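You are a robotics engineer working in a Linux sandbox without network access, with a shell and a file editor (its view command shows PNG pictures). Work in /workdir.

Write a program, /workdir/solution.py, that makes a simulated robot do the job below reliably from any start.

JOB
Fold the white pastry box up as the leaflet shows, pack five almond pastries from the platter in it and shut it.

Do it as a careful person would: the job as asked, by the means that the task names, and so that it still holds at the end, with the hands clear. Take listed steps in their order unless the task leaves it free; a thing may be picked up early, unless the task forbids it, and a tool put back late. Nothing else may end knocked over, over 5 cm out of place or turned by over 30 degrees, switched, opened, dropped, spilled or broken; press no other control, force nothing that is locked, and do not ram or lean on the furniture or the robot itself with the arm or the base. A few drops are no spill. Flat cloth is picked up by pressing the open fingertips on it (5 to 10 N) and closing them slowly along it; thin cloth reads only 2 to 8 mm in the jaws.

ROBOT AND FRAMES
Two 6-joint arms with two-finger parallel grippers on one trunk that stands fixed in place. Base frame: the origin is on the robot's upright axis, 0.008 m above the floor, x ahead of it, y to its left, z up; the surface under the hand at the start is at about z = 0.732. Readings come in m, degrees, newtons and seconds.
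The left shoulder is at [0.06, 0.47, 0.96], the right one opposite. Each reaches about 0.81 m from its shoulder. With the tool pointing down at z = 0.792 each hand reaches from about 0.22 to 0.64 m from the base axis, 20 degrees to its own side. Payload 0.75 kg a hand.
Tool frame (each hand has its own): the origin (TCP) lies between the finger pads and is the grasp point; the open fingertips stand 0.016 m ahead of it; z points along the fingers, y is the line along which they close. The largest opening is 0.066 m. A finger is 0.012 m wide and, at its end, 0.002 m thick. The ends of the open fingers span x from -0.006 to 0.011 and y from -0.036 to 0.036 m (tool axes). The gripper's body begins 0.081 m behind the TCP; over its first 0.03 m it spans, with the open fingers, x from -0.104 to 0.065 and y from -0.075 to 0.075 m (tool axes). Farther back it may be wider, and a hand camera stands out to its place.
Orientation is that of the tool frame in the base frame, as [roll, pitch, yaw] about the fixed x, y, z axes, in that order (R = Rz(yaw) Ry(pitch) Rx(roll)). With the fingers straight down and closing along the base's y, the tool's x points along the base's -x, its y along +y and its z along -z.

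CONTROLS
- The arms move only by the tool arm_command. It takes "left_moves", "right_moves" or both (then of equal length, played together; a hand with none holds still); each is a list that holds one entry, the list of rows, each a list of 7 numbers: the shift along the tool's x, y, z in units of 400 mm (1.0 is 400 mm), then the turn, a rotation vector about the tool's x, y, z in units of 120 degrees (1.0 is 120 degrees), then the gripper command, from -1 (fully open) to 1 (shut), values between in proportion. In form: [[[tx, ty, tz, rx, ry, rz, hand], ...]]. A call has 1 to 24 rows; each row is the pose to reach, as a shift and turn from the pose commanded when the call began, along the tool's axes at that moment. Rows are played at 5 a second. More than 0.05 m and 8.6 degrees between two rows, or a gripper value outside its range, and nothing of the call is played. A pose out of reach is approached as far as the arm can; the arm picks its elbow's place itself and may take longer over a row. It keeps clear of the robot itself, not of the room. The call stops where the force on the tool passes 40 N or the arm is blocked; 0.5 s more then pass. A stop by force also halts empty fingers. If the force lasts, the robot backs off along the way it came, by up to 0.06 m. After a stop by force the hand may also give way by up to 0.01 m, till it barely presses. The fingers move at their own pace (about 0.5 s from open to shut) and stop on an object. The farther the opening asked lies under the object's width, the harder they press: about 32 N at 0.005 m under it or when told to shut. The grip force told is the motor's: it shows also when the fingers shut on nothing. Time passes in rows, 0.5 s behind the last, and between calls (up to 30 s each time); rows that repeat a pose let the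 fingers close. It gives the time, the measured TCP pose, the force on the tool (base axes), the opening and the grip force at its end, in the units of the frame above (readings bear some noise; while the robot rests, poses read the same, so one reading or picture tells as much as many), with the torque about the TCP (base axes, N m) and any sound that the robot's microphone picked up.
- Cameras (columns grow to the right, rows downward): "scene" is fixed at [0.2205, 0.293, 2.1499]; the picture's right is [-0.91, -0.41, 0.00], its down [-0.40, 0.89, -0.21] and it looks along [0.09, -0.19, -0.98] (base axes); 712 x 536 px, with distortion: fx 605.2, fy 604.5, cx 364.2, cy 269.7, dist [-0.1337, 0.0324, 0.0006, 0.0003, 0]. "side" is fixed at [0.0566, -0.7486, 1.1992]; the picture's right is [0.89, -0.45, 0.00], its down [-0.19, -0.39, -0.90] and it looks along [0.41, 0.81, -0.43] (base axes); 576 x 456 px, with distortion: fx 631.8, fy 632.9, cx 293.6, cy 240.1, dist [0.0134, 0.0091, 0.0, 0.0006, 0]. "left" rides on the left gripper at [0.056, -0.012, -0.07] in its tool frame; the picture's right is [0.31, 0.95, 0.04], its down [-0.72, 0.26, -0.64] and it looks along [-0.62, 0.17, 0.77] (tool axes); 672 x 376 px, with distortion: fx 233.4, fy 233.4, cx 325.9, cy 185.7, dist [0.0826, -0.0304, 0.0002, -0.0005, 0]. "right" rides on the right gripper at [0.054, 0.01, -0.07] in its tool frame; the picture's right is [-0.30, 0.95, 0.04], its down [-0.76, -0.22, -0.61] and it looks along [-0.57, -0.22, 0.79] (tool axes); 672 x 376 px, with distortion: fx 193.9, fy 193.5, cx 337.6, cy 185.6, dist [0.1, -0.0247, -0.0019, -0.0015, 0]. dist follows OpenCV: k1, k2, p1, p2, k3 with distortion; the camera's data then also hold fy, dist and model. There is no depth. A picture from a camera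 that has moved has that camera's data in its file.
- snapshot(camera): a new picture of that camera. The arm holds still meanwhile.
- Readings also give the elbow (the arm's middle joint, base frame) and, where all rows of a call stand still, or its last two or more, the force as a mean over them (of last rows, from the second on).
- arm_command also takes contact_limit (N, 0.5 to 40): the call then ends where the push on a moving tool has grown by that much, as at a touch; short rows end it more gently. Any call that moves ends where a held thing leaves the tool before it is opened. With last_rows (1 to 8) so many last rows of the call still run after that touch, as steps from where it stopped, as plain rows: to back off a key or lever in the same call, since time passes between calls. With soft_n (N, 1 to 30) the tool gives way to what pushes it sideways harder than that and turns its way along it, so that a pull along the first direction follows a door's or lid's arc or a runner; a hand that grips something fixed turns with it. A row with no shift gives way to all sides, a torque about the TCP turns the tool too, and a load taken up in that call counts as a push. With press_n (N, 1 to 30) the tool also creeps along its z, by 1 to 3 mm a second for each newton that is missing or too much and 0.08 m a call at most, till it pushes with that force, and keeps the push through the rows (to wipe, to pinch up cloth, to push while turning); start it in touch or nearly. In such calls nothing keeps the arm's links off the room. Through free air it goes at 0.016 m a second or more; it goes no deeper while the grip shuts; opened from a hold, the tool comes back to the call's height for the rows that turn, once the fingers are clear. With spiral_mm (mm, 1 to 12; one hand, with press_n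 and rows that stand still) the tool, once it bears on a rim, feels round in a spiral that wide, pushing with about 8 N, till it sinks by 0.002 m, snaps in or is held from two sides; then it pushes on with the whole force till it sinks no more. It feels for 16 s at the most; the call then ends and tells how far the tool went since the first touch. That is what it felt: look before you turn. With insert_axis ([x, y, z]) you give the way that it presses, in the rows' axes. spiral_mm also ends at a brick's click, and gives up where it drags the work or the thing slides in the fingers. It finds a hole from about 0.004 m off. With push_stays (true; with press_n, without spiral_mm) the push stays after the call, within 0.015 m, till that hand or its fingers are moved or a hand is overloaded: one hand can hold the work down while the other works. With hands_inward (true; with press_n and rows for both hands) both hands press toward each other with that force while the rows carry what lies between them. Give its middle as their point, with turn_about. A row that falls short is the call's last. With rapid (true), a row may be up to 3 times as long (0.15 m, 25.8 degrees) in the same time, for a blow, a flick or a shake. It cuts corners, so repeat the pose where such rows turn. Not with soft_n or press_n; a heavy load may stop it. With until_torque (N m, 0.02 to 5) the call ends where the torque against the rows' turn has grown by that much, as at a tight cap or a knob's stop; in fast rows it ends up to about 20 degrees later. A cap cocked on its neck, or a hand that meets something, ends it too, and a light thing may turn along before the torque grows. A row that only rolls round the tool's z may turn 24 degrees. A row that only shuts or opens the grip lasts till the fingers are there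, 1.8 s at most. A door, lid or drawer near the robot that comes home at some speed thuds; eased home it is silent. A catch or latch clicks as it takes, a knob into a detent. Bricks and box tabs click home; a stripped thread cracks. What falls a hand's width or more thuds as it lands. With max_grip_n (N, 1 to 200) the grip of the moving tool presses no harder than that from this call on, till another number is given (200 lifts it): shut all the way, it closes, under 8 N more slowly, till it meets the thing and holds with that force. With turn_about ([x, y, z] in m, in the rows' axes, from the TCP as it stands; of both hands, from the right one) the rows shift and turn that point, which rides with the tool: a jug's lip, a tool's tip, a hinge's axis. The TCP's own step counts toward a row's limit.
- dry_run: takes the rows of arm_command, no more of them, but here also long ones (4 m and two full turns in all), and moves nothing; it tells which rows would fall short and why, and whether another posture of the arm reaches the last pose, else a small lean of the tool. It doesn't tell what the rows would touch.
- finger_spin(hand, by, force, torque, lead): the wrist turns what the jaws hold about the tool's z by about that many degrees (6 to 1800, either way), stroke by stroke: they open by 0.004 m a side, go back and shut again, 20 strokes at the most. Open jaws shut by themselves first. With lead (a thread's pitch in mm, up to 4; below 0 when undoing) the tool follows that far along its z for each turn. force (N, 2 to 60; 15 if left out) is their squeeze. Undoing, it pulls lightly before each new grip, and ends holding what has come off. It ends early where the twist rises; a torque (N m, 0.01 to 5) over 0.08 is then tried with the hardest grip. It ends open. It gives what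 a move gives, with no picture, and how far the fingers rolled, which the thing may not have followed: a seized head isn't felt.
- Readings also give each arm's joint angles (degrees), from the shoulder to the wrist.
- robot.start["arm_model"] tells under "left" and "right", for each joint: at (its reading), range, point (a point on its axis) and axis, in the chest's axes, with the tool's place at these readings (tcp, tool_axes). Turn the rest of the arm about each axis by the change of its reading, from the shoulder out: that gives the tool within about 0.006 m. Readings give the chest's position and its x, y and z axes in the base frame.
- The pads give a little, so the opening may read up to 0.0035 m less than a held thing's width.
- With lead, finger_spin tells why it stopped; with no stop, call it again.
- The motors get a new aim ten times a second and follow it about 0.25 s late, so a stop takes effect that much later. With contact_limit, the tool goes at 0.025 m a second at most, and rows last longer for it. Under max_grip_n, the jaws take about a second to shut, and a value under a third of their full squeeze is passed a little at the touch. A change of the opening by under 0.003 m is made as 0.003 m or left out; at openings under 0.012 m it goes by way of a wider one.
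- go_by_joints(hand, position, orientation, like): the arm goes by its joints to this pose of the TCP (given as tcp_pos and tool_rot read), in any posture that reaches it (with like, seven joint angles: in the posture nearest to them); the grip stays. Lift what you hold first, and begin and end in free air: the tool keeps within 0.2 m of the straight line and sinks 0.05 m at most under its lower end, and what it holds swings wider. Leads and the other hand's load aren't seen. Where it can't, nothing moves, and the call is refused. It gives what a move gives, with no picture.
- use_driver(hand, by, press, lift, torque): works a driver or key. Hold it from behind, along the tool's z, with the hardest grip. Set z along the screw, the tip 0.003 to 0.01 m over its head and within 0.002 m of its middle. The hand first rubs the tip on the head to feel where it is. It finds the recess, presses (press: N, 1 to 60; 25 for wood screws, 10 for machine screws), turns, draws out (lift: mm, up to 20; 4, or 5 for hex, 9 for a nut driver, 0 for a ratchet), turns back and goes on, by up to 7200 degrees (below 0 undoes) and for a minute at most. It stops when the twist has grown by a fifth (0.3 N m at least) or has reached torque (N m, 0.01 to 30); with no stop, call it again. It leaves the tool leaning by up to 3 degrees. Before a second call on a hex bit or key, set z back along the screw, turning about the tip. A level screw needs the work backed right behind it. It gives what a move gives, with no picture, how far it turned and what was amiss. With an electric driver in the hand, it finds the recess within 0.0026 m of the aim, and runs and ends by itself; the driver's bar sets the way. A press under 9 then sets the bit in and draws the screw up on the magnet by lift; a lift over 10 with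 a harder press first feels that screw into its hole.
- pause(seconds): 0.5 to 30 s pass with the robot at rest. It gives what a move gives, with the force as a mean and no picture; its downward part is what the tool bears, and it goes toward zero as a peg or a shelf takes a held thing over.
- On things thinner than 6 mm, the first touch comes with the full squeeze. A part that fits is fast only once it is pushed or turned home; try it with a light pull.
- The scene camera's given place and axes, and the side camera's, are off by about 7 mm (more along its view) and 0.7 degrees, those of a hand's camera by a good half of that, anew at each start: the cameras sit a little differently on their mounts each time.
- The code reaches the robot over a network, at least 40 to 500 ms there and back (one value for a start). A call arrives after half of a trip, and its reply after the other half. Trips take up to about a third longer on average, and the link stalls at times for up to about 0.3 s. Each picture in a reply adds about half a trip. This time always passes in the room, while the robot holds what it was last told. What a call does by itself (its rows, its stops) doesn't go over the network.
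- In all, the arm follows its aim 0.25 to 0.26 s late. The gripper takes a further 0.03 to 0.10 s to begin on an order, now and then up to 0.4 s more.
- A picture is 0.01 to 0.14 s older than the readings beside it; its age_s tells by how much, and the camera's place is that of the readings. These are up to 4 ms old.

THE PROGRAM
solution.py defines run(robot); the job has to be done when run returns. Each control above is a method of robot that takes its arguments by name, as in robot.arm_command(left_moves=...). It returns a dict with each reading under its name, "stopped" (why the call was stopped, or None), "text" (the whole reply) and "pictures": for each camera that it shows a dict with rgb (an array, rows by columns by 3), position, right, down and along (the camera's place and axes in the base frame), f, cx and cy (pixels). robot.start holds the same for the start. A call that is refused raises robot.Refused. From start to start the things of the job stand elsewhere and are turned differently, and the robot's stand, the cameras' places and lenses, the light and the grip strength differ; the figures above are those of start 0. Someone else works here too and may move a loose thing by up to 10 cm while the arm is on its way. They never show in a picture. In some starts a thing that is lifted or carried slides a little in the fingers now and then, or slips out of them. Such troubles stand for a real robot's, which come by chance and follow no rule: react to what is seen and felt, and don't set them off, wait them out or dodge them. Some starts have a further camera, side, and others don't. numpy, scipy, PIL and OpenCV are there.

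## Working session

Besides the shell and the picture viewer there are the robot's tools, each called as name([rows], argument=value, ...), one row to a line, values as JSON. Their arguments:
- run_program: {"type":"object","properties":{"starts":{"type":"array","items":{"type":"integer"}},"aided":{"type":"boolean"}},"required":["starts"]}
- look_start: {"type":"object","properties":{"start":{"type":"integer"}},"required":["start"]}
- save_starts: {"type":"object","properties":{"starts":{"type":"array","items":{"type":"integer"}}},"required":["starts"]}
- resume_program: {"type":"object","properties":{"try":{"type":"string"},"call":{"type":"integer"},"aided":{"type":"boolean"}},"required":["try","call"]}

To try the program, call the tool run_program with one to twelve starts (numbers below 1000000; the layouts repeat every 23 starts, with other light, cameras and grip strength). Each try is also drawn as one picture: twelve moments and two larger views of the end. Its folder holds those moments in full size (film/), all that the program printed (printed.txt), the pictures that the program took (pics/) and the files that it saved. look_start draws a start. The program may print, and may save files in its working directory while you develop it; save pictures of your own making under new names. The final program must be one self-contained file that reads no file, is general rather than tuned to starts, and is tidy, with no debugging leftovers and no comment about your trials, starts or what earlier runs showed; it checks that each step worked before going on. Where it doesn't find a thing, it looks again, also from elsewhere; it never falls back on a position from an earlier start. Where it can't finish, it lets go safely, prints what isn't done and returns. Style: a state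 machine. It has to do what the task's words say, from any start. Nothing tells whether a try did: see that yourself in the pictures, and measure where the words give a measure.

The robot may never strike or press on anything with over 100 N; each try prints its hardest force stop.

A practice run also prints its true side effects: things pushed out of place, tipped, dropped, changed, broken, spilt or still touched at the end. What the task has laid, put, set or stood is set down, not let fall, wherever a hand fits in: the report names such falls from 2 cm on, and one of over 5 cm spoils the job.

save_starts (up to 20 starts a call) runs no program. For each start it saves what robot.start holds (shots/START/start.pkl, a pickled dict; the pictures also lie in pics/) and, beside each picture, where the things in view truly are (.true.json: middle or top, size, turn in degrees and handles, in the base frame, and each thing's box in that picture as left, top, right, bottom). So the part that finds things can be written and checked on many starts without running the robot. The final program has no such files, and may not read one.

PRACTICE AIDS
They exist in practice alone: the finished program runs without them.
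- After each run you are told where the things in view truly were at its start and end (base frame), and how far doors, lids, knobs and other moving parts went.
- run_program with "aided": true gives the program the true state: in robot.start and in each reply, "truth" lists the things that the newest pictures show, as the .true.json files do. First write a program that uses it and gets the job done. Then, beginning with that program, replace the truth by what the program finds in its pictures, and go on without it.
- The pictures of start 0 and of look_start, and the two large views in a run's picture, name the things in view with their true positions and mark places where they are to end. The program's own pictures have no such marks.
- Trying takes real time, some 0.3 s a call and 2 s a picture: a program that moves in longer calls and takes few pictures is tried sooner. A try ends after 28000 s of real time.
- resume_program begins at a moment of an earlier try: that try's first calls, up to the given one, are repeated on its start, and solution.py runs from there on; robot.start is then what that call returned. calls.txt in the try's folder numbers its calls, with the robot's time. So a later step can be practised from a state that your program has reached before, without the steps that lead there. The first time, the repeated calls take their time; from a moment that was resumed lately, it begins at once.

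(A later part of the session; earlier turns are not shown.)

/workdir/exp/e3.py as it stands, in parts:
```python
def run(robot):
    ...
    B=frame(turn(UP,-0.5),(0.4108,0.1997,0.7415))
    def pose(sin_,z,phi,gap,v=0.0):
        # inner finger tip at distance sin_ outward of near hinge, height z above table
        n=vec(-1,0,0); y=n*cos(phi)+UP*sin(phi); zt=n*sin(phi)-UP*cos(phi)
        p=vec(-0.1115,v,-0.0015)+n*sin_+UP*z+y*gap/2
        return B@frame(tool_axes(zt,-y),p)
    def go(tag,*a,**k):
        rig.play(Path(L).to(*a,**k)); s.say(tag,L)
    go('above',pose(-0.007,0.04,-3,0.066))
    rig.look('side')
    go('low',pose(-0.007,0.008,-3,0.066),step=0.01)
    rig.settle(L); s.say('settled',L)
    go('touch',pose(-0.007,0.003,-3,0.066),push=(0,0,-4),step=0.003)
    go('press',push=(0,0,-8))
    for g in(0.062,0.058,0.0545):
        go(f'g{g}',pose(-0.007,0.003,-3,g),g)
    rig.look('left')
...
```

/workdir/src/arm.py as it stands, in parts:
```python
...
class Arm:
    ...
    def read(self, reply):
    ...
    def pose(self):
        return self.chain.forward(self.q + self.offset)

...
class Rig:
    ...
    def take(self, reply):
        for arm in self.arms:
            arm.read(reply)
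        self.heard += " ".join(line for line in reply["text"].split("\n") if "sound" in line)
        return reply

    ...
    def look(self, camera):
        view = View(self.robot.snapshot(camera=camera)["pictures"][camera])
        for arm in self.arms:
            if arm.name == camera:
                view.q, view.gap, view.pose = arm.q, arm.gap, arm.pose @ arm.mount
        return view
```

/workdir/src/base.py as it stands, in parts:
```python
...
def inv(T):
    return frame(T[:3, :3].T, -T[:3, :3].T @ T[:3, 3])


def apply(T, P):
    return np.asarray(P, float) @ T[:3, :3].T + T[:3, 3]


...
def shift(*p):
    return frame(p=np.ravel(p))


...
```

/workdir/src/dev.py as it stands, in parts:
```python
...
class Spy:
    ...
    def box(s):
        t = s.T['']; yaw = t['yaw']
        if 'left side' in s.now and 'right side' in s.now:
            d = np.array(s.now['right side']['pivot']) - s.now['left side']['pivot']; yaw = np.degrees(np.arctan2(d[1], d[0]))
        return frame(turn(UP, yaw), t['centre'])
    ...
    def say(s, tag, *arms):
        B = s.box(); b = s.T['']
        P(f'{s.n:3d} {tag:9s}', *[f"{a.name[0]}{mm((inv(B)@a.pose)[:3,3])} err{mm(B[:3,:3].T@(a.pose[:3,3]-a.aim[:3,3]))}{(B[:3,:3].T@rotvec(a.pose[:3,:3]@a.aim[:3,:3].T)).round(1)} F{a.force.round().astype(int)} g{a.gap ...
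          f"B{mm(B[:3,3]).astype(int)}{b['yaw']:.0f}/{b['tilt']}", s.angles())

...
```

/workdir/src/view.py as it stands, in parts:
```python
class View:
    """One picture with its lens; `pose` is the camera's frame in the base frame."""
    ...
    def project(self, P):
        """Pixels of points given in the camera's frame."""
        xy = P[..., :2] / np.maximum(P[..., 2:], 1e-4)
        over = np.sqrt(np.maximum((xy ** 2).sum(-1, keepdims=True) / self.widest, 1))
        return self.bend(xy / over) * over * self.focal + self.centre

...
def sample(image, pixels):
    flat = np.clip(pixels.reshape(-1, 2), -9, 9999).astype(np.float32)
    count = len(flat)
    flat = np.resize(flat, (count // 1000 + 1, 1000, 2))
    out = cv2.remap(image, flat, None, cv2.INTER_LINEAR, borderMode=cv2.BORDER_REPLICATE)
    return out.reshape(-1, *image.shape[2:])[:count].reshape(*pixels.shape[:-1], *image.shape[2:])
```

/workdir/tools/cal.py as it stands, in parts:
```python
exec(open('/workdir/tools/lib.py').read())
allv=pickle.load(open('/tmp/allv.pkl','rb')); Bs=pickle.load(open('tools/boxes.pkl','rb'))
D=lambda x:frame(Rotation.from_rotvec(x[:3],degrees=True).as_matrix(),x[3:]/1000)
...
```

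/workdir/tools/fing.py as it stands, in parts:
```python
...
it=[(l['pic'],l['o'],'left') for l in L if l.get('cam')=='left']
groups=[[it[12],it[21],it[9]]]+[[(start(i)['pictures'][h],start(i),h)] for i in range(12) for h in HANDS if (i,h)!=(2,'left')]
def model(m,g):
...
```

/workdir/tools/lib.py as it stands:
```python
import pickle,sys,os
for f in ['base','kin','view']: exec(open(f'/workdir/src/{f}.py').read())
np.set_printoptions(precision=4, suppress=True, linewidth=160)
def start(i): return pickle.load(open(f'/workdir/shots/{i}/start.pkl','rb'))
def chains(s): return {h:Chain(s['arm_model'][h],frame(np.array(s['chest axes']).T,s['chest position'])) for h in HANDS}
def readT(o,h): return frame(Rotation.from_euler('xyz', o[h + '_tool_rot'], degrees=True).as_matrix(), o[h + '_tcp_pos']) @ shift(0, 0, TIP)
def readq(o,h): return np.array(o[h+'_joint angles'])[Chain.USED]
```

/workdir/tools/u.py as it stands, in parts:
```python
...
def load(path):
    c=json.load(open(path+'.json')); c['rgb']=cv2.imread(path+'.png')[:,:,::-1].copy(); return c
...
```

```bash
cd /workdir && cat $(ls -d runs/*|tail -1)/out.txt
```

```text
  2 above     l[-137.1    2.    37.5] err[0.6 1.1 0.3][-0.  -0.2  0. ] F[ 1 -2  4] g66.0/0.2 B[411 200 741]0/0 
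  4 low       l[-138.     1.8    6. ] err[-0.3  0.9  0.7][ 0.3 -0.1 -0.1] F[ 2 -1  5] g66.0/0.1 B[411 200 741]0/0 
  8 settled   l[-137.     1.4    4.6] err[ 0.7  0.5 -0.6][-0.   0.1  0. ] F[ 5 -5 -5] g66.0/0.2 B[411 200 741]0/0 
  9 touch     l[-137.3    1.8    1.3] err[0.4 0.9 1. ][-0.1 -0.2  0.4] F[ 0 -1 19] g66.0/0.0 B[411 200 741]0/0 
 10 press     l[-137.4    1.8    1.3] err[0.3 0.9 1. ][-0.1 -0.2  0.3] F[ 2 -2 20] g65.8/0.1 B[411 200 741]0/0 
 11 g0.062    l[-138.9    1.8    0.7] err[-3.2  0.9  0.3][0.2 0.2 0.1] F[-11   6  20] g62.9/2.7 B[411 200 741]0/0 
 12 g0.058    l[-140.     2.4    0.6] err[-6.4  0.6  0.2][ 0.2  0.5 -0.2] F[-13   5  21] g60.0/4.7 B[411 199 741]0/0 
 13 g0.0545   l[-136.5    2.4    0.7] err[-4.6  0.5  0.2][-0.   0.5  0.1] F[-12   7  18] g53.5/0.1 B[411 199 741]0/0 
 15 phi0      l[-136.8    1.9    2.1] err[-3.8  0.1  0.1][-0.   0.   0.2] F[-11   7  16] g53.8/0.0 B[412 199 741]0/0 
 16 phi5      l[-136.3    2.1    4.4] err[-3.4  0.2 -0. ][0.1 0.  0.2] F[-11   7  16] g53.5/0.0 B[412 199 741]0/0 
 17 phi10     l[-136.     2.2    6.7] err[-3.5  0.4 -0.1][-0.1  0.1  0. ] F[-11   7  18] g53.3/0.0 B[412 199 741]0/0 
 18 phi15     l[-135.2    2.1    9.1] err[-3.2  0.2  0. ][0.  0.3 0.1] F[-10   7  16] g53.0/0.1 B[412 199 741]0/0 
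 19 phi20     l[-134.2    2.    11.5] err[-2.9  0.2  0.2][0.2 0.1 0.2] F[-11   7  17] g52.8/0.1 B[412 199 741]0/0 
 20 phi25     l[-133.3    1.8   13.7] err[-2.9  0.   0.2][0.2 0.1 0.2] F[-11   7  17] g52.8/0.1 B[412 199 741]0/0 
 21 phi30     l[-131.5    1.9   16.1] err[-2.2  0.1  0.4][0.3 0.4 0.2] F[-12   7  18] g52.3/0.0 B[412 199 741]0/0 
 22 phi35     l[-130.4    1.9   18. ] err[-2.4  0.   0.4][-0.   0.2  0.3] F[-11   7  17] g52.6/0.0 B[412 199 741]0/0 
 23 phi40     l[-128.8    0.4   20.1] err[-2.3 -0.3  0.5][0.4 0.3 0.3] F[-12   7  18] g52.1/0.0 B[412 199 741]0/0 
 26 g0.058    l[-131.4    0.5   21.6] err[-2.5 -0.1  0.9][0.2 0.4 0.4] F[ 7 -5  6] g56.4/0.0 B[413 199 741]0/0 
 27 g0.062    l[-132.     1.3   22.7] err[-1.6 -0.5  0.8][0.1 0.2 0.5] F[ 6 -3  7] g60.2/0.0 B[413 199 741]0/0 
 28 g0.066    l[-134.     1.    23.8] err[-1.  -0.8  0.5][ 0.1 -0.2  1. ] F[ 0 -2  5] g64.3/0.0 B[414 199 741]0/0 
 29 2s        l[-134.     0.9   23.8] err[-1.  -1.   0.5][ 0.1 -0.2  1.1] F[ 0 -2  6] g64.3/0.1 B[414 199 741]0/0 
 30 10s       l[-134.     0.9   23.8] err[-1.  -1.   0.5][ 0.1 -0.2  1.1] F[ 0 -1  5] g64.6/0.0 B[414 199 741]0/0 
 31 back      l[-142.1    0.8    2.1] err[-0.4 -0.1  0.1][-0.1  0.2  0.5] F[ 4 -7  3] g65.8/0.1 B[415 200 741]0/0 
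 32 g0.058    l[-139.3    2.1    7. ] err[-3.1  1.3 -0.1][ 0.4 -0.   0.2] F[-10   7  17] g56.2/0.0 B[414 200 741]0/0 
 33 g0.05     l[-135.2    0.7    6.5] err[-3.9  1.2  0.1][0.4 0.4 0.3] F[-13   7  17] g48.0/0.0 B[413 199 741]-1/0 
 34 g0.04     l[-131.1    0.7    5.6] err[-4.7  1.1  0.1][0.4 0.4 0. ] F[-12   7  18] g37.9/0.0 B[413 199 741]-1/0 
 35 g0.03     l[-126.5    0.2    4.4] err[-4.   0.6 -0.2][0.4 0.4 0. ] F[-10   6  15] g28.1/0.0 B[414 199 741]-1/0 
 36 g0.02     l[-121.8    1.8    3.7] err[-5.2  0.7 -0.1][ 0.4  0.4 -0.1] F[-14   7  18] g18.0/0.0 B[413 198 741]-1/0 
 37 g0.012    l[-117.9    1.6    2.7] err[-4.3  0.5 -0.3][ 0.4  0.5 -0.2] F[-13   6  18] g10.1/0.1 B[414 198 741]-1/0 
 39 g0.02     l[-122.6    2.     3.9] err[-2.   0.4  0.2][0.1 0.1 0.6] F[ 5 -5  4] g19.4/0.0 B[417 198 741]-1/0 
 40 g0.03     l[-127.     2.6    4.9] err[ 0.5 -0.1  0.3][-0.4 -0.3  0.7] F[ 2 -2  3] g30.2/0.0 B[419 198 741]0/0 
 41 g0.05     l[-136.2    2.     6.3] err[ 3.1  0.2 -0. ][-0.4 -0.4  0.6] F[10 -7  2] g50.4/1.4 B[421 199 741]0/0 
 42 2s        l[-136.2    2.     6.3] err[ 3.1  0.2 -0. ][-0.4 -0.4  0.7] F[ 9 -6  3] g50.4/0.5 B[421 199 741]0/0 
 43 10s       l[-136.4    2.1    6.3] err[ 2.9  0.3 -0. ][-0.4 -0.4  0.7] F[ 8 -7  3] g50.4/0.5 B[421 199 741]0/0 
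 44 30s       l[-136.6    2.1    6.3] err[ 2.7  0.3 -0. ][-0.4 -0.4  0.7] F[ 8 -5  3] g50.2/0.0 B[421 199 741]0/0 
```

```bash
cd /workdir && python3 - <<'EOF'
s=open('exp/e3.py').read()
a=s.index("    go('above'"); 
s=s[:a]+'''    go('above',pose(-0.006,0.04,-2,0.058),0.058)
    go('low',pose(-0.006,0.008,-2,0.058),step=0.01)
    go('touch',pose(-0.006,0.003,-2,0.058),push=(0,0,-4),step=0.003)
    for g in(0.055,0.052):
        go(f'g{g}',pose(-0.006,0.003,-2,0.055),g)
    rig.look('left')
    for phi in(0,5,10,20,30,40):
        go(f'phi{phi}',pose(-0.006,0.003,phi,0.055),g)
    rig.look('left');rig.look('side')
    for g in(0.058,0.066):
        go(f'g{g}',pose(-0.006,0.003,phi,g),g)
    rig.take(s.pause(seconds=5));s.say('5s',L)
    go('back',pose(-0.006,0.003,0,g),g)
    for g in(0.058,0.05,0.04,0.03,0.02,0.012):
        go(f'g{g}',pose(-0.006,0.003,0,g),g)
    rig.look('left')
    for g in(0.02,0.03,0.05):
        go(f'g{g}',pose(-0.006,0.003,0,g),g)
    rig.take(s.pause(seconds=2));s.say('2s',L)
    rig.take(s.pause(seconds=10));s.say('10s',L)
'''
open('exp/e3.py','w').write(s)
EOF
cat > tools/out.sh <<'EOF'
#!/bin/bash
cd /workdir; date; n=$(ls runs | tail -1 | cut -d_ -f1); for d in runs/${n}_*; do echo $d; cat $d/out.txt; done
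EOF
chmod +x tools/out.sh; tools/mk.sh src/base.py src/kin.py src/view.py src/arm.py src/dev.py exp/e3.py
```

```text
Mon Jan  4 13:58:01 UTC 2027
```

run_program(starts=[2], aided=true)

```text
start 2: the program ran to its end; ended at 57 s after 31 calls; force stops 0; side effects: pillow box left side is still touched; picture: runs/006_start2/film.png
truly, at the start (base frame, m): white pastry box middle [0.411, 0.2, 0.741], turned 0.0 degrees; almond pastry middle [0.442, -0.242, 0.756], turned -24.0 degrees; white pastry box inside top [0.411, 0.201, 0.743], turned 0.0 degrees; almond pastry middle [0.414, -0.311, 0.756], turned 137.0 degrees; almond pastry middle [0.486, -0.195, 0.756], turned -28.0 degrees; almond pastry middle [0.548, -0.107, 0.756], turned -23.0 degrees; almond pastry middle [0.532, -0.158, 0.756], turned 157.0 degrees; white pastry box left front ear middle [0.274, 0.083, 0.741], turned to -0.0 degrees (shut 90.0, open 0.0); white pastry box front wall middle [0.41, 0.083, 0.741], turned to -0.0 degrees (shut 90.0, open 0.0); white pastry box wall top middle [0.41, 0.055, 0.741], turned to -0.0 degrees (shut 90.0, open 0.0); white pastry box left side middle [0.275, 0.201, 0.741], turned to 0.0 degrees (shut 90.0, open 0.0); white pastry box inner wall middle [0.41, 0.028, 0.741], turned to -0.0 degrees (shut 90.0, open 0.0); platter middle [0.49, -0.202, 0.745], turned 145.0 degrees; white pastry box left back ear middle [0.276, 0.316, 0.741], turned to 0.0 degrees (shut 90.0, open 0.0); white pastry box back wall middle [0.412, 0.316, 0.741], turned to -0.0 degrees (shut 90.0, open 0.0); white pastry box right front ear middle [0.546, 0.081, 0.741], turned to -0.0 degrees (shut 90.0, open 0.0)
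truly, at the end (base frame, m): white pastry box middle [0.416, 0.198, 0.741], turned 0.0 degrees; almond pastry middle [0.442, -0.242, 0.756], turned -24.0 degrees; white pastry box inside top [0.416, 0.2, 0.743], turned 0.0 degrees; almond pastry middle [0.414, -0.311, 0.756], turned 137.0 degrees; almond pastry middle [0.486, -0.195, 0.756], turned -28.0 degrees; almond pastry middle [0.548, -0.107, 0.756], turned -23.0 degrees; almond pastry middle [0.532, -0.158, 0.756], turned 157.0 degrees; white pastry box left side middle [0.279, 0.199, 0.741], turned to -0.0 degrees (shut 90.0, open 0.0); white pastry box left back ear middle [0.28, 0.315, 0.741], turned to 0.1 degrees (shut 90.0, open 0.0); white pastry box left front ear middle [0.279, 0.081, 0.741], turned to 0.1 degrees (shut 90.0, open 0.0); white pastry box back wall middle [0.416, 0.314, 0.741], turned to -0.0 degrees (shut 90.0, open 0.0); white pastry box front wall middle [0.415, 0.082, 0.741], turned to 0.0 degrees (shut 90.0, open 0.0); white pastry box wall top middle [0.415, 0.054, 0.741], turned to -0.0 degrees (shut 90.0, open 0.0); white pastry box inner wall middle [0.414, 0.026, 0.741], turned to 0.0 degrees (shut 90.0, open 0.0); white pastry box left lid wing middle [0.291, 0.429, 0.741], turned to 0.0 degrees (shut 90.0, open 0.0); white pastry box lid middle [0.417, 0.425, 0.741], turned to 0.0 degrees (shut 90.0, open 0.0)
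truly, parts that move: white pastry box left front ear turns from 90 (shut) to 0 (open) degrees: -0 at the start, -0 to 0.1 on the way, 0.1 at the end; white pastry box front wall turns from 90 (shut) to 0 (open) degrees: -0 at the start, -0 to -0 on the way, 0 at the end; white pastry box wall top turns from 90 (shut) to 0 (open) degrees: -0 at the start, -0 to -0 on the way, -0 at the end; white pastry box left side turns from 90 (shut) to 0 (open) degrees: 0 at the start, 0 to 6.8 on the way, -0 at the end; white pastry box inner wall turns from 90 (shut) to 0 (open) degrees: -0 at the start, -0 to -0 on the way, 0 at the end; white pastry box left back ear turns from 90 (shut) to 0 (open) degrees: 0 at the start, 0 to 0.1 on the way, 0.1 at the end; white pastry box back wall turns from 90 (shut) to 0 (open) degrees: -0 at the start, -0 to -0 on the way, -0 at the end; white pastry box right front ear turns from 90 (shut) to 0 (open) degrees: -0 at the start, -0 to -0 on the way, -0 at the end
```

```bash
/workdir/tools/out.sh
```

```text
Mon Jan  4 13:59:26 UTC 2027
runs/006_start2
  2 above     l[-134.7    1.9   38.4] err[-0.   1.   0.4][-0.1  0.   0.1] F[ 1 -2  4] g59.0/0.2 B[411 200 741]0/0 
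  3 low       l[-135.8    1.3    5.7] err[-1.1  0.4 -0.3][ 0.  -0.1 -0.1] F[ 0 -1  4] g59.0/0.1 B[411 200 741]0/0 
  4 touch     l[-136.7    2.6    1. ] err[-2.1  1.7  0. ][ 0.2  0.  -0.1] F[ 2  1 13] g58.8/0.2 B[411 200 741]0/0 
  5 g0.055    l[-134.9    3.2    0.9] err[-1.8  1.3 -0.1][0.4 0.1 0. ] F[-10   7   9] g54.2/0.1 B[411 199 741]0/0 
  6 g0.052    l[-134.6    2.9    1. ] err[-1.4  1.1 -0. ][ 0.5  0.2 -0.1] F[-7  8  9] g53.0/4.6 B[411 199 741]0/0 
  8 phi0      l[-134.4    3.2    2. ] err[-1.2  1.4 -0. ][ 0.3  0.3 -0.2] F[-7  9  9] g53.0/4.4 B[411 199 741]0/0 ls=2.3
  9 phi5      l[-134.3    3.1    4.4] err[-1.3  1.2 -0. ][ 0.1 -0.1 -0.1] F[-6  7  7] g53.0/3.6 B[411 199 741]0/0 ls=6.8
 10 phi10     l[-133.3    3.     6.6] err[-0.5  1.1 -0.2][ 0.2 -0.  -0.2] F[-6  6  7] g51.1/0.1 B[411 199 741]0/0 
 11 phi20     l[-132.1    2.9   11.2] err[-0.5  1.  -0.2][ 0.  -0.2 -0.1] F[-7  7  8] g50.9/0.1 B[411 199 741]0/0 
 12 phi30     l[-129.6    2.9   15.7] err[-0.1  1.1 -0. ][ 0.1 -0.2  0.1] F[-8  6  8] g50.6/0.0 B[411 199 741]0/0 
 13 phi40     l[-127.     1.8   19.5] err[-0.2  1.2 -0.2][ 0.2 -0.2 -0.1] F[-8  7  7] g50.6/0.2 B[411 199 741]0/0 
 16 g0.058    l[-129.     1.7   21.8] err[-1.1  1.   1.2][ 0.3  0.5 -0.1] F[ 8 -6  1] g56.6/0.1 B[411 199 741]0/0 
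 17 g0.066    l[-131.8    2.2   24.2] err[0.1 0.4 1. ][-0.  -0.1  0.3] F[ 9 -4  0] g64.8/0.2 B[412 199 741]0/0 
 18 5s        l[-131.9    2.    24.2] err[0.  0.2 1. ][ 0.1 -0.1  0.4] F[ 8 -4  1] g65.0/0.1 B[412 199 741]0/0 
 19 back      l[-140.1    2.7    2.2] err[-0.4  0.8  0.2][0.2 0.2 0.1] F[ 6 -7 -3] g65.8/0.9 B[412 199 741]0/0 
 20 g0.058    l[-137.8    3.6    2. ] err[-2.1  1.8 -0. ][ 0.4  0.1 -0.6] F[-8  8  9] g57.1/0.1 B[412 199 741]0/0 
 21 g0.05     l[-135.8    3.9    1.9] err[-2.1  1.1 -0.1][ 0.6  0.3 -0.4] F[-9  7  9] g50.4/0.8 B[414 198 741]0/0 
 22 g0.04     l[-137.3    2.7    1.9] err[-3.6  0.9 -0.1][ 0.4  0.2 -0.6] F[-8  6  9] g41.0/2.0 B[419 199 741]0/0 
 23 g0.03     l[-137.7    2.7    1.9] err[-3.   0.9 -0.1][ 0.5  0.4 -0.7] F[-9  6  9] g29.8/0.2 B[425 199 741]0/0 
 24 g0.02     l[-134.8    3.7    2. ] err[-3.1  0.7  0. ][ 0.2  0.2 -0.3] F[-9  6  9] g20.4/1.3 B[427 200 741]1/0 
 25 g0.012    l[-136.     3.6    2.1] err[-3.3  0.6  0.1][ 0.4  0.4 -0.5] F[-9  5  9] g12.5/0.6 B[432 200 741]1/0 
 27 g0.02     l[-136.7    4.3    2.3] err[-0.   1.2  0.3][-0.1 -0.2  0.1] F[ 8 -7 -3] g20.2/0.1 B[432 200 741]1/0 
 28 g0.03     l[-135.3    2.8    2.3] err[1.4 2.  0.3][-0.2 -0.5  0.3] F[ 9 -6  0] g29.5/0.0 B[427 200 741]0/0 
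 29 g0.05     l[-134.5    4.8    2.4] err[1.2 1.9 0.4][ 0.3 -0.2 -0.2] F[ 8 -7 -2] g49.2/0.1 B[416 198 741]0/0 
 30 2s        l[-134.6    4.8    2.4] err[1.1 1.9 0.4][ 0.3 -0.2 -0.2] F[ 9 -8 -2] g49.2/0.1 B[416 198 741]0/0 
 31 10s       l[-134.6    4.8    2.4] err[1.1 1.9 0.4][ 0.3 -0.2 -0.2] F[ 9 -6 -1] g49.2/0.0 B[416 198 741]0/0 
```

```bash
cd /workdir && python3 - <<'EOF'
s=open('exp/e3.py').read()
a=s.index("    go('above'"); 
s=s[:a]+'''    for press,sq,top in((8,0.049,20),(8,0.049,40),(12,0.046,40),(14,0.043,40)):
        B=s.box()@shift(0,0,0.0005)
        if s.T['left side']['now']>3: break
        go('above',pose(-0.007,0.03,-2.5,0.060),0.060,push=0)
        go('low',pose(-0.007,0.008,-2.5,0.060),step=0.01)
        go('touch',pose(-0.007,0.003,-2.5,0.060),push=(0,0,-2),step=0.003)
        go('g',pose(-0.007,0.003,-2.7,0.056),0.056)
        go('press',push=(0,0,-press))
        go('sq',gap=sq+0.002)
        for phi in range(10,top+1,10):
            go(f'phi{phi}',pose(-0.007,0.003,phi,0.055),degrees=4)
        g=0.066
        go(f'open',pose(-0.006,0.003,phi,g),g)
        rig.take(s.pause(seconds=3));s.say('3s',L)
        go('up',pose(-0.007,0.03,-2.5,0.060),0.066,push=0)
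        rig.look('left')
'''
open('exp/e3.py','w').write(s)
EOF
tools/mk.sh src/base.py src/kin.py src/view.py src/arm.py src/dev.py exp/e3.py
```

```text
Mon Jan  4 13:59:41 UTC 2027
```

run_program(starts=[2], aided=true)

```text
start 2: the program ran to its end; ended at 102 s after 55 calls; force stops 0; side effects: none; picture: runs/007_start2/film.png
truly, at the start (base frame, m): white pastry box middle [0.411, 0.2, 0.741], turned 0.0 degrees; almond pastry middle [0.442, -0.242, 0.756], turned -24.0 degrees; white pastry box inside top [0.411, 0.201, 0.743], turned 0.0 degrees; almond pastry middle [0.414, -0.311, 0.756], turned 137.0 degrees; almond pastry middle [0.486, -0.195, 0.756], turned -28.0 degrees; almond pastry middle [0.548, -0.107, 0.756], turned -23.0 degrees; almond pastry middle [0.532, -0.158, 0.756], turned 157.0 degrees; white pastry box left front ear middle [0.274, 0.083, 0.741], turned to -0.0 degrees (shut 90.0, open 0.0); white pastry box front wall middle [0.41, 0.083, 0.741], turned to -0.0 degrees (shut 90.0, open 0.0); white pastry box wall top middle [0.41, 0.055, 0.741], turned to -0.0 degrees (shut 90.0, open 0.0); white pastry box left side middle [0.275, 0.201, 0.741], turned to 0.0 degrees (shut 90.0, open 0.0); white pastry box inner wall middle [0.41, 0.028, 0.741], turned to -0.0 degrees (shut 90.0, open 0.0); platter middle [0.49, -0.202, 0.745], turned 145.0 degrees; white pastry box left back ear middle [0.276, 0.316, 0.741], turned to 0.0 degrees (shut 90.0, open 0.0); white pastry box back wall middle [0.412, 0.316, 0.741], turned to -0.0 degrees (shut 90.0, open 0.0); white pastry box right front ear middle [0.546, 0.081, 0.741], turned to -0.0 degrees (shut 90.0, open 0.0)
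truly, at the end (base frame, m): white pastry box middle [0.419, 0.201, 0.741], turned 0.0 degrees; almond pastry middle [0.442, -0.242, 0.756], turned -24.0 degrees; white pastry box inside top [0.419, 0.203, 0.743], turned 0.0 degrees; almond pastry middle [0.414, -0.311, 0.756], turned 137.0 degrees; almond pastry middle [0.486, -0.195, 0.756], turned -28.0 degrees; almond pastry middle [0.548, -0.107, 0.756], turned -23.0 degrees; almond pastry middle [0.532, -0.158, 0.756], turned 157.0 degrees; white pastry box left side middle [0.284, 0.202, 0.749], turned to 17.3 degrees (shut 90.0, open 0.0); white pastry box left front ear middle [0.283, 0.085, 0.749], turned to 0.0 degrees (shut 90.0, open 0.0); white pastry box left back ear middle [0.285, 0.318, 0.749], turned to 0.0 degrees (shut 90.0, open 0.0); white pastry box front wall middle [0.418, 0.085, 0.741], turned to 0.1 degrees (shut 90.0, open 0.0); white pastry box back wall middle [0.42, 0.318, 0.741], turned to -0.0 degrees (shut 90.0, open 0.0); white pastry box wall top middle [0.418, 0.057, 0.741], turned to -0.0 degrees (shut 90.0, open 0.0); white pastry box inner wall middle [0.418, 0.03, 0.741], turned to -0.0 degrees (shut 90.0, open 0.0); white pastry box left lid wing middle [0.295, 0.433, 0.741], turned to 0.0 degrees (shut 90.0, open 0.0); white pastry box lid middle [0.421, 0.429, 0.741], turned to 0.0 degrees (shut 90.0, open 0.0)
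truly, parts that move: white pastry box left front ear turns from 90 (shut) to 0 (open) degrees: -0 at the start, -0 to -0 on the way, 0 at the end; white pastry box front wall turns from 90 (shut) to 0 (open) degrees: -0 at the start, -0 to 0.1 on the way, 0.1 at the end; white pastry box wall top turns from 90 (shut) to 0 (open) degrees: -0 at the start, -0 to -0 on the way, -0 at the end; white pastry box left side turns from 90 (shut) to 0 (open) degrees: 0 at the start, 0 to 42.9 on the way, 17.3 at the end; white pastry box inner wall turns from 90 (shut) to 0 (open) degrees: -0 at the start, -0 to -0 on the way, -0 at the end; white pastry box left back ear turns from 90 (shut) to 0 (open) degrees: 0 at the start, 0 to 0 on the way, 0 at the end; white pastry box back wall turns from 90 (shut) to 0 (open) degrees: -0 at the start, -0 to -0 on the way, -0 at the end; white pastry box right front ear turns from 90 (shut) to 0 (open) degrees: -0 at the start, -0 to -0 on the way, -0 at the end
```

```bash
/workdir/tools/out.sh
```

```text
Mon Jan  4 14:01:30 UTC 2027
runs/007_start2
  2 above     l[-134.5    1.4   27.5] err[-0.   0.8 -0.2][ 0.2 -0.3 -0.5] F[ 2 -2  4] g60.0/0.2 B[411 200 741]0/0 
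  3 low       l[-135.4    1.2    5.2] err[-1.   0.6 -0.5][0.3 0.  0.1] F[ 1 -1  5] g60.0/0.1 B[411 200 741]0/0 
  4 touch     l[-136.1    1.8    0.8] err[-1.6  1.2  0.1][ 0.3 -0.1 -0. ] F[ 3  0 12] g60.0/0.4 B[411 200 741]0/0 
  5 g         l[-133.4    1.2    0.6] err[-0.9 -0.4 -0. ][ 0.2  0.  -0.2] F[-9  7  8] g56.6/1.5 B[411 199 741]0/0 
  6 press     l[-133.4    1.2    0.5] err[-0.9 -0.4 -0.1][ 0.2  0.  -0.2] F[-6  6 16] g56.6/1.4 B[411 199 741]0/0 
  7 sq        l[-133.5    1.2    0.5] err[-1.  -0.4 -0.1][ 0.2  0.  -0.1] F[-4  3 16] g54.5/7.3 B[411 199 741]0/0 
  8 phi10     l[-133.     1.3    6.8] err[-1.4 -0.3 -0. ][ 0.1 -0.3 -0.2] F[-7  6 12] g54.0/6.3 B[411 199 741]0/0 ls=12.8
  9 phi20     l[-130.5    1.7   11.1] err[-0.1  0.2 -0.3][-0.2  0.1 -0.3] F[-6  6 12] g50.6/0.2 B[411 199 741]0/0 
 10 open      l[-136.9    2.2   13.6] err[ 0.6 -0.4  0.3][-0.3 -0.2  0.1] F[ 9 -9  2] g65.8/0.1 B[412 198 741]0/0 
 11 3s        l[-137.     2.2   13.6] err[ 0.5 -0.4  0.3][-0.2 -0.2  0.1] F[ 9 -7  2] g65.8/0.0 B[412 198 741]0/0 
 12 up        l[-136.5    1.7   26.6] err[-1.   1.1 -1.1][0.2 0.3 0.2] F[ 6 -7 -6] g65.8/0.1 B[412 200 741]0/0 
 14 above     l[-135.    0.   28.] err[-0.6  0.   0.3][ 0.2 -0.1  0.1] F[-5  7  2] g59.8/0.0 B[412 200 741]0/0 
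 15 low       l[-135.8    0.4    6.3] err[-1.3  0.4  0.6][ 0.   0.1 -0.1] F[ 1 -2  4] g59.8/0.0 B[412 200 741]0/0 
 16 touch     l[-136.2    0.9    0.5] err[-1.8  0.9 -0.2][-0.   0.  -0.1] F[ 0 -2  9] g59.5/0.1 B[412 200 741]0/0 
 17 g         l[-133.4    1.4    0.6] err[-0.9  0.4 -0. ][-0.  0.  0.] F[-9  9  8] g55.9/0.8 B[412 199 741]0/0 
 18 press     l[-133.4    1.4    0.5] err[-0.9  0.4 -0.1][-0.  0.  0.] F[-6  4 14] g55.9/1.3 B[412 199 741]0/0 
 19 sq        l[-133.4    1.4    0.5] err[-0.9  0.4 -0.1][-0.   0.  -0.1] F[-5  3 16] g55.0/9.0 B[412 199 741]0/0 
 20 phi10     l[-132.7    1.2    6.9] err[-1.1  0.2  0.1][ 0.3 -0.1 -0.1] F[-7  7 14] g54.5/8.4 B[412 199 741]0/0 ls=14.4
 21 phi20     l[-129.2    1.4   11.1] err[ 0.2  0.4 -0.3][ 0.1 -0.1 -0.3] F[-6  6 11] g50.4/0.0 B[411 199 741]0/0 
 22 phi30     l[-127.     0.2   15.5] err[ 0.3  0.4 -0.3][-0.1 -0.1 -0.1] F[-6  6 11] g50.4/0.2 B[411 199 741]0/0 
 23 phi40     l[-124.3    0.    19.3] err[ 0.3  0.1 -0.3][-0.1 -0.3  0.3] F[-6  6 12] g49.9/0.0 B[411 199 741]0/0 
 24 open      l[-130.9   -0.1   24. ] err[-0.1  0.1  0.8][0.2 0.  0.6] F[ 8 -4  3] g64.8/0.1 B[412 199 741]0/0 
 25 3s        l[-129.9   -0.2   24. ] err[-0.1 -0.   0.8][ 0.1 -0.1  0.6] F[10 -5  3] g64.8/0.0 B[411 199 741]0/0 
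 26 up        l[-135.9    1.2   26. ] err[-1.5  1.2 -1.7][0.5 0.3 0.2] F[ 6 -7 -6] g65.8/0.0 B[412 200 741]0/0 
 28 above     l[-136.     1.1   26.1] err[-1.5  1.1 -1.6][ 0.2 -0.  -0. ] F[ 7 -7 -6] g59.8/0.1 B[412 200 741]0/0 
 29 low       l[-137.1    1.4    5.4] err[-2.6  1.4 -0.3][0.4 0.3 0. ] F[0 2 4] g59.8/0.0 B[412 200 741]0/0 
 30 touch     l[-136.6    0.4    0.6] err[-2.1  0.4 -0.1][0.1 0.1 0. ] F[ 1 -1  8] g59.8/0.1 B[412 200 741]0/0 
 31 g         l[-133.7   -0.5    0.7] err[-0.3 -0.5  0. ][-0.1  0.1  0.1] F[-4  3  4] g55.7/0.1 B[413 200 741]0/0 
 32 press     l[-133.3   -0.3    0.5] err[ 0.2 -0.3 -0.1][-0.  -0.1  0.1] F[ 1 -2 18] g55.7/0.9 B[413 200 741]0/0 
 33 sq        l[-134.8   -0.4    0.5] err[-0.3 -0.4 -0.2][-0.  0.  0.] F[-3  1 20] g52.6/12.2 B[414 200 741]0/0 
 34 phi10     l[-134.6   -0.4    6.8] err[-1.  -0.4 -0. ][ 0.3  0.1 -0.1] F[-7  4 16] g51.1/8.0 B[414 200 741]0/0 ls=13.8
 35 phi20     l[-131.5   -0.2   10.3] err[-0.1 -0.2 -1.1][-0.1 -0.2 -0.2] F[-5  4 14] g47.0/0.1 B[413 200 741]0/0 
 36 phi30     l[-129.2   -0.9   14.1] err[ 0.1 -0.3 -1.7][-0.  -0.2  0.1] F[-5  5 14] g46.8/0.1 B[413 200 741]0/0 
 37 phi40     l[-126.5   -0.6   17.8] err[ 0.1 -0.  -1.8][-0.4 -0.3  0.3] F[-6  4 15] g46.3/0.0 B[413 200 741]0/0 
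 38 open      l[-133.3   -1.2   23.9] err[-1.5 -0.6  0.7][-0.   0.   0.4] F[ 9 -5  8] g64.1/0.0 B[413 200 741]0/0 
 39 3s        l[-133.3   -1.2   23.9] err[-1.5 -0.6  0.7][-0.   0.   0.4] F[ 8 -4  8] g64.1/0.1 B[413 200 741]0/0 
 40 up        l[-137.9   -0.3   25.9] err[-1.4  0.7 -1.8][0.3 0.4 0.3] F[ 6 -6 -5] g66.0/0.0 B[414 201 741]0/0 
 42 above     l[-134.6   -0.3   26.4] err[-0.1 -0.3 -1.3][ 0.1 -0.  -0.4] F[-3  2 -3] g60.0/0.1 B[414 201 741]0/0 
 43 low       l[-135.5    0.9    5.9] err[-1.   0.9  0.2][-0.1  0.   0. ] F[ 1 -3  4] g60.0/0.2 B[414 201 741]0/0 
 44 touch     l[-136.     1.3    0.6] err[-1.5  1.3 -0.1][-0.1  0.   0.1] F[-1 -1  7] g60.0/0.4 B[414 201 741]0/0 
 45 g         l[-133.3    1.6    0.5] err[-0.8  0.6 -0.1][-0.   0.   0.1] F[-8 10  9] g56.4/0.7 B[414 200 741]0/0 
 46 press     l[-133.3    1.7    0.4] err[-0.8  0.7 -0.3][-0.   0.1  0.1] F[-2  1 18] g56.4/1.2 B[414 200 741]0/0 
 47 sq        l[-133.9    1.8    0.7] err[-1.4  0.8  0. ][0.2 0.1 0. ] F[-8  7 18] g52.1/14.8 B[414 200 741]0/0 
 48 phi10     l[-135.1    1.8    6.5] err[-2.6  0.8 -0.3][ 0.2 -0.1 -0.3] F[-8  5 18] g49.7/9.4 B[415 200 741]0/0 ls=13.2
 49 phi20     l[-134.5    1.6   10.5] err[-3.2  0.6 -0.9][ 0.1  0.1 -0.5] F[-9  5 18] g48.0/7.5 B[415 200 741]0/0 ls=23.2
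 50 phi30     l[-132.7    1.8   14.6] err[-3.4  0.8 -1.2][ 0.1  0.5 -0.4] F[-9  7 18] g47.0/5.5 B[415 200 741]0/0 ls=33.2
 51 phi40     l[-130.3    0.5   18.1] err[-3.8  0.7 -1.6][ 0.1  0.5 -0.3] F[-10   6  17] g46.1/6.5 B[415 200 741]0/0 ls=42.9
 52 open      l[-137.1    0.6   23.6] err[-3.4 -0.4  0.4][0.2 0.2 0.3] F[ 5 -4 10] g63.6/0.0 B[417 200 741]0/0 ls=17.3
 53 3s        l[-137.1    0.6   23.6] err[-3.4 -0.4  0.4][0.2 0.2 0.3] F[ 6 -4 10] g63.6/0.0 B[417 200 741]0/0 ls=17.3
 54 up        l[-140.5    0.8   25.9] err[-1.1  0.8 -1.8][0.3 0.2 0.2] F[ 7 -7 -6] g66.0/0.0 B[419 201 741]0/0 ls=17.3
```

```bash
cd /workdir && cat > /tmp/t.py <<'EOF'
exec(open('/workdir/tools/lib.py').read())
Bs=pickle.load(open('tools/boxes.pkl','rb'))
out=[]
res=0.003
for i in range(12):
    v=View(start(i)['pictures']['scene'])
    X,Y=np.meshgrid(np.arange(0.9,0.1,-res),np.arange(0.8,-0.55,-res),indexing='ij')
    im=sample(v.rgb,v.project(apply(inv(v.pose),np.stack([X,Y,X*0+Bs[i][2,3]],-1))))[...,::-1].astype(np.uint8).copy()
    px=lambda x,y:(int((0.8-y)/res),int((0.9-x)/res))
    for y,c in((0.47,(255,0,0)),(-0.47,(0,200,0))):
        for r in(0.595,0.72): cv2.circle(im,px(0.06,y),int(r/res),c,1)
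    cv2.line(im,px(0.18,0.8),px(0.18,-0.6),(0,0,255),1)
    cv2.putText(im,str(i),(5,25),0,0.8,(0,255,255),2)
    out.append(im)
cv2.imwrite('pics/a.png',np.vstack([np.hstack(out[i*3:i*3+3]) for i in range(4)]))
EOF
python3 /tmp/t.py
```

```text
(no output)
```

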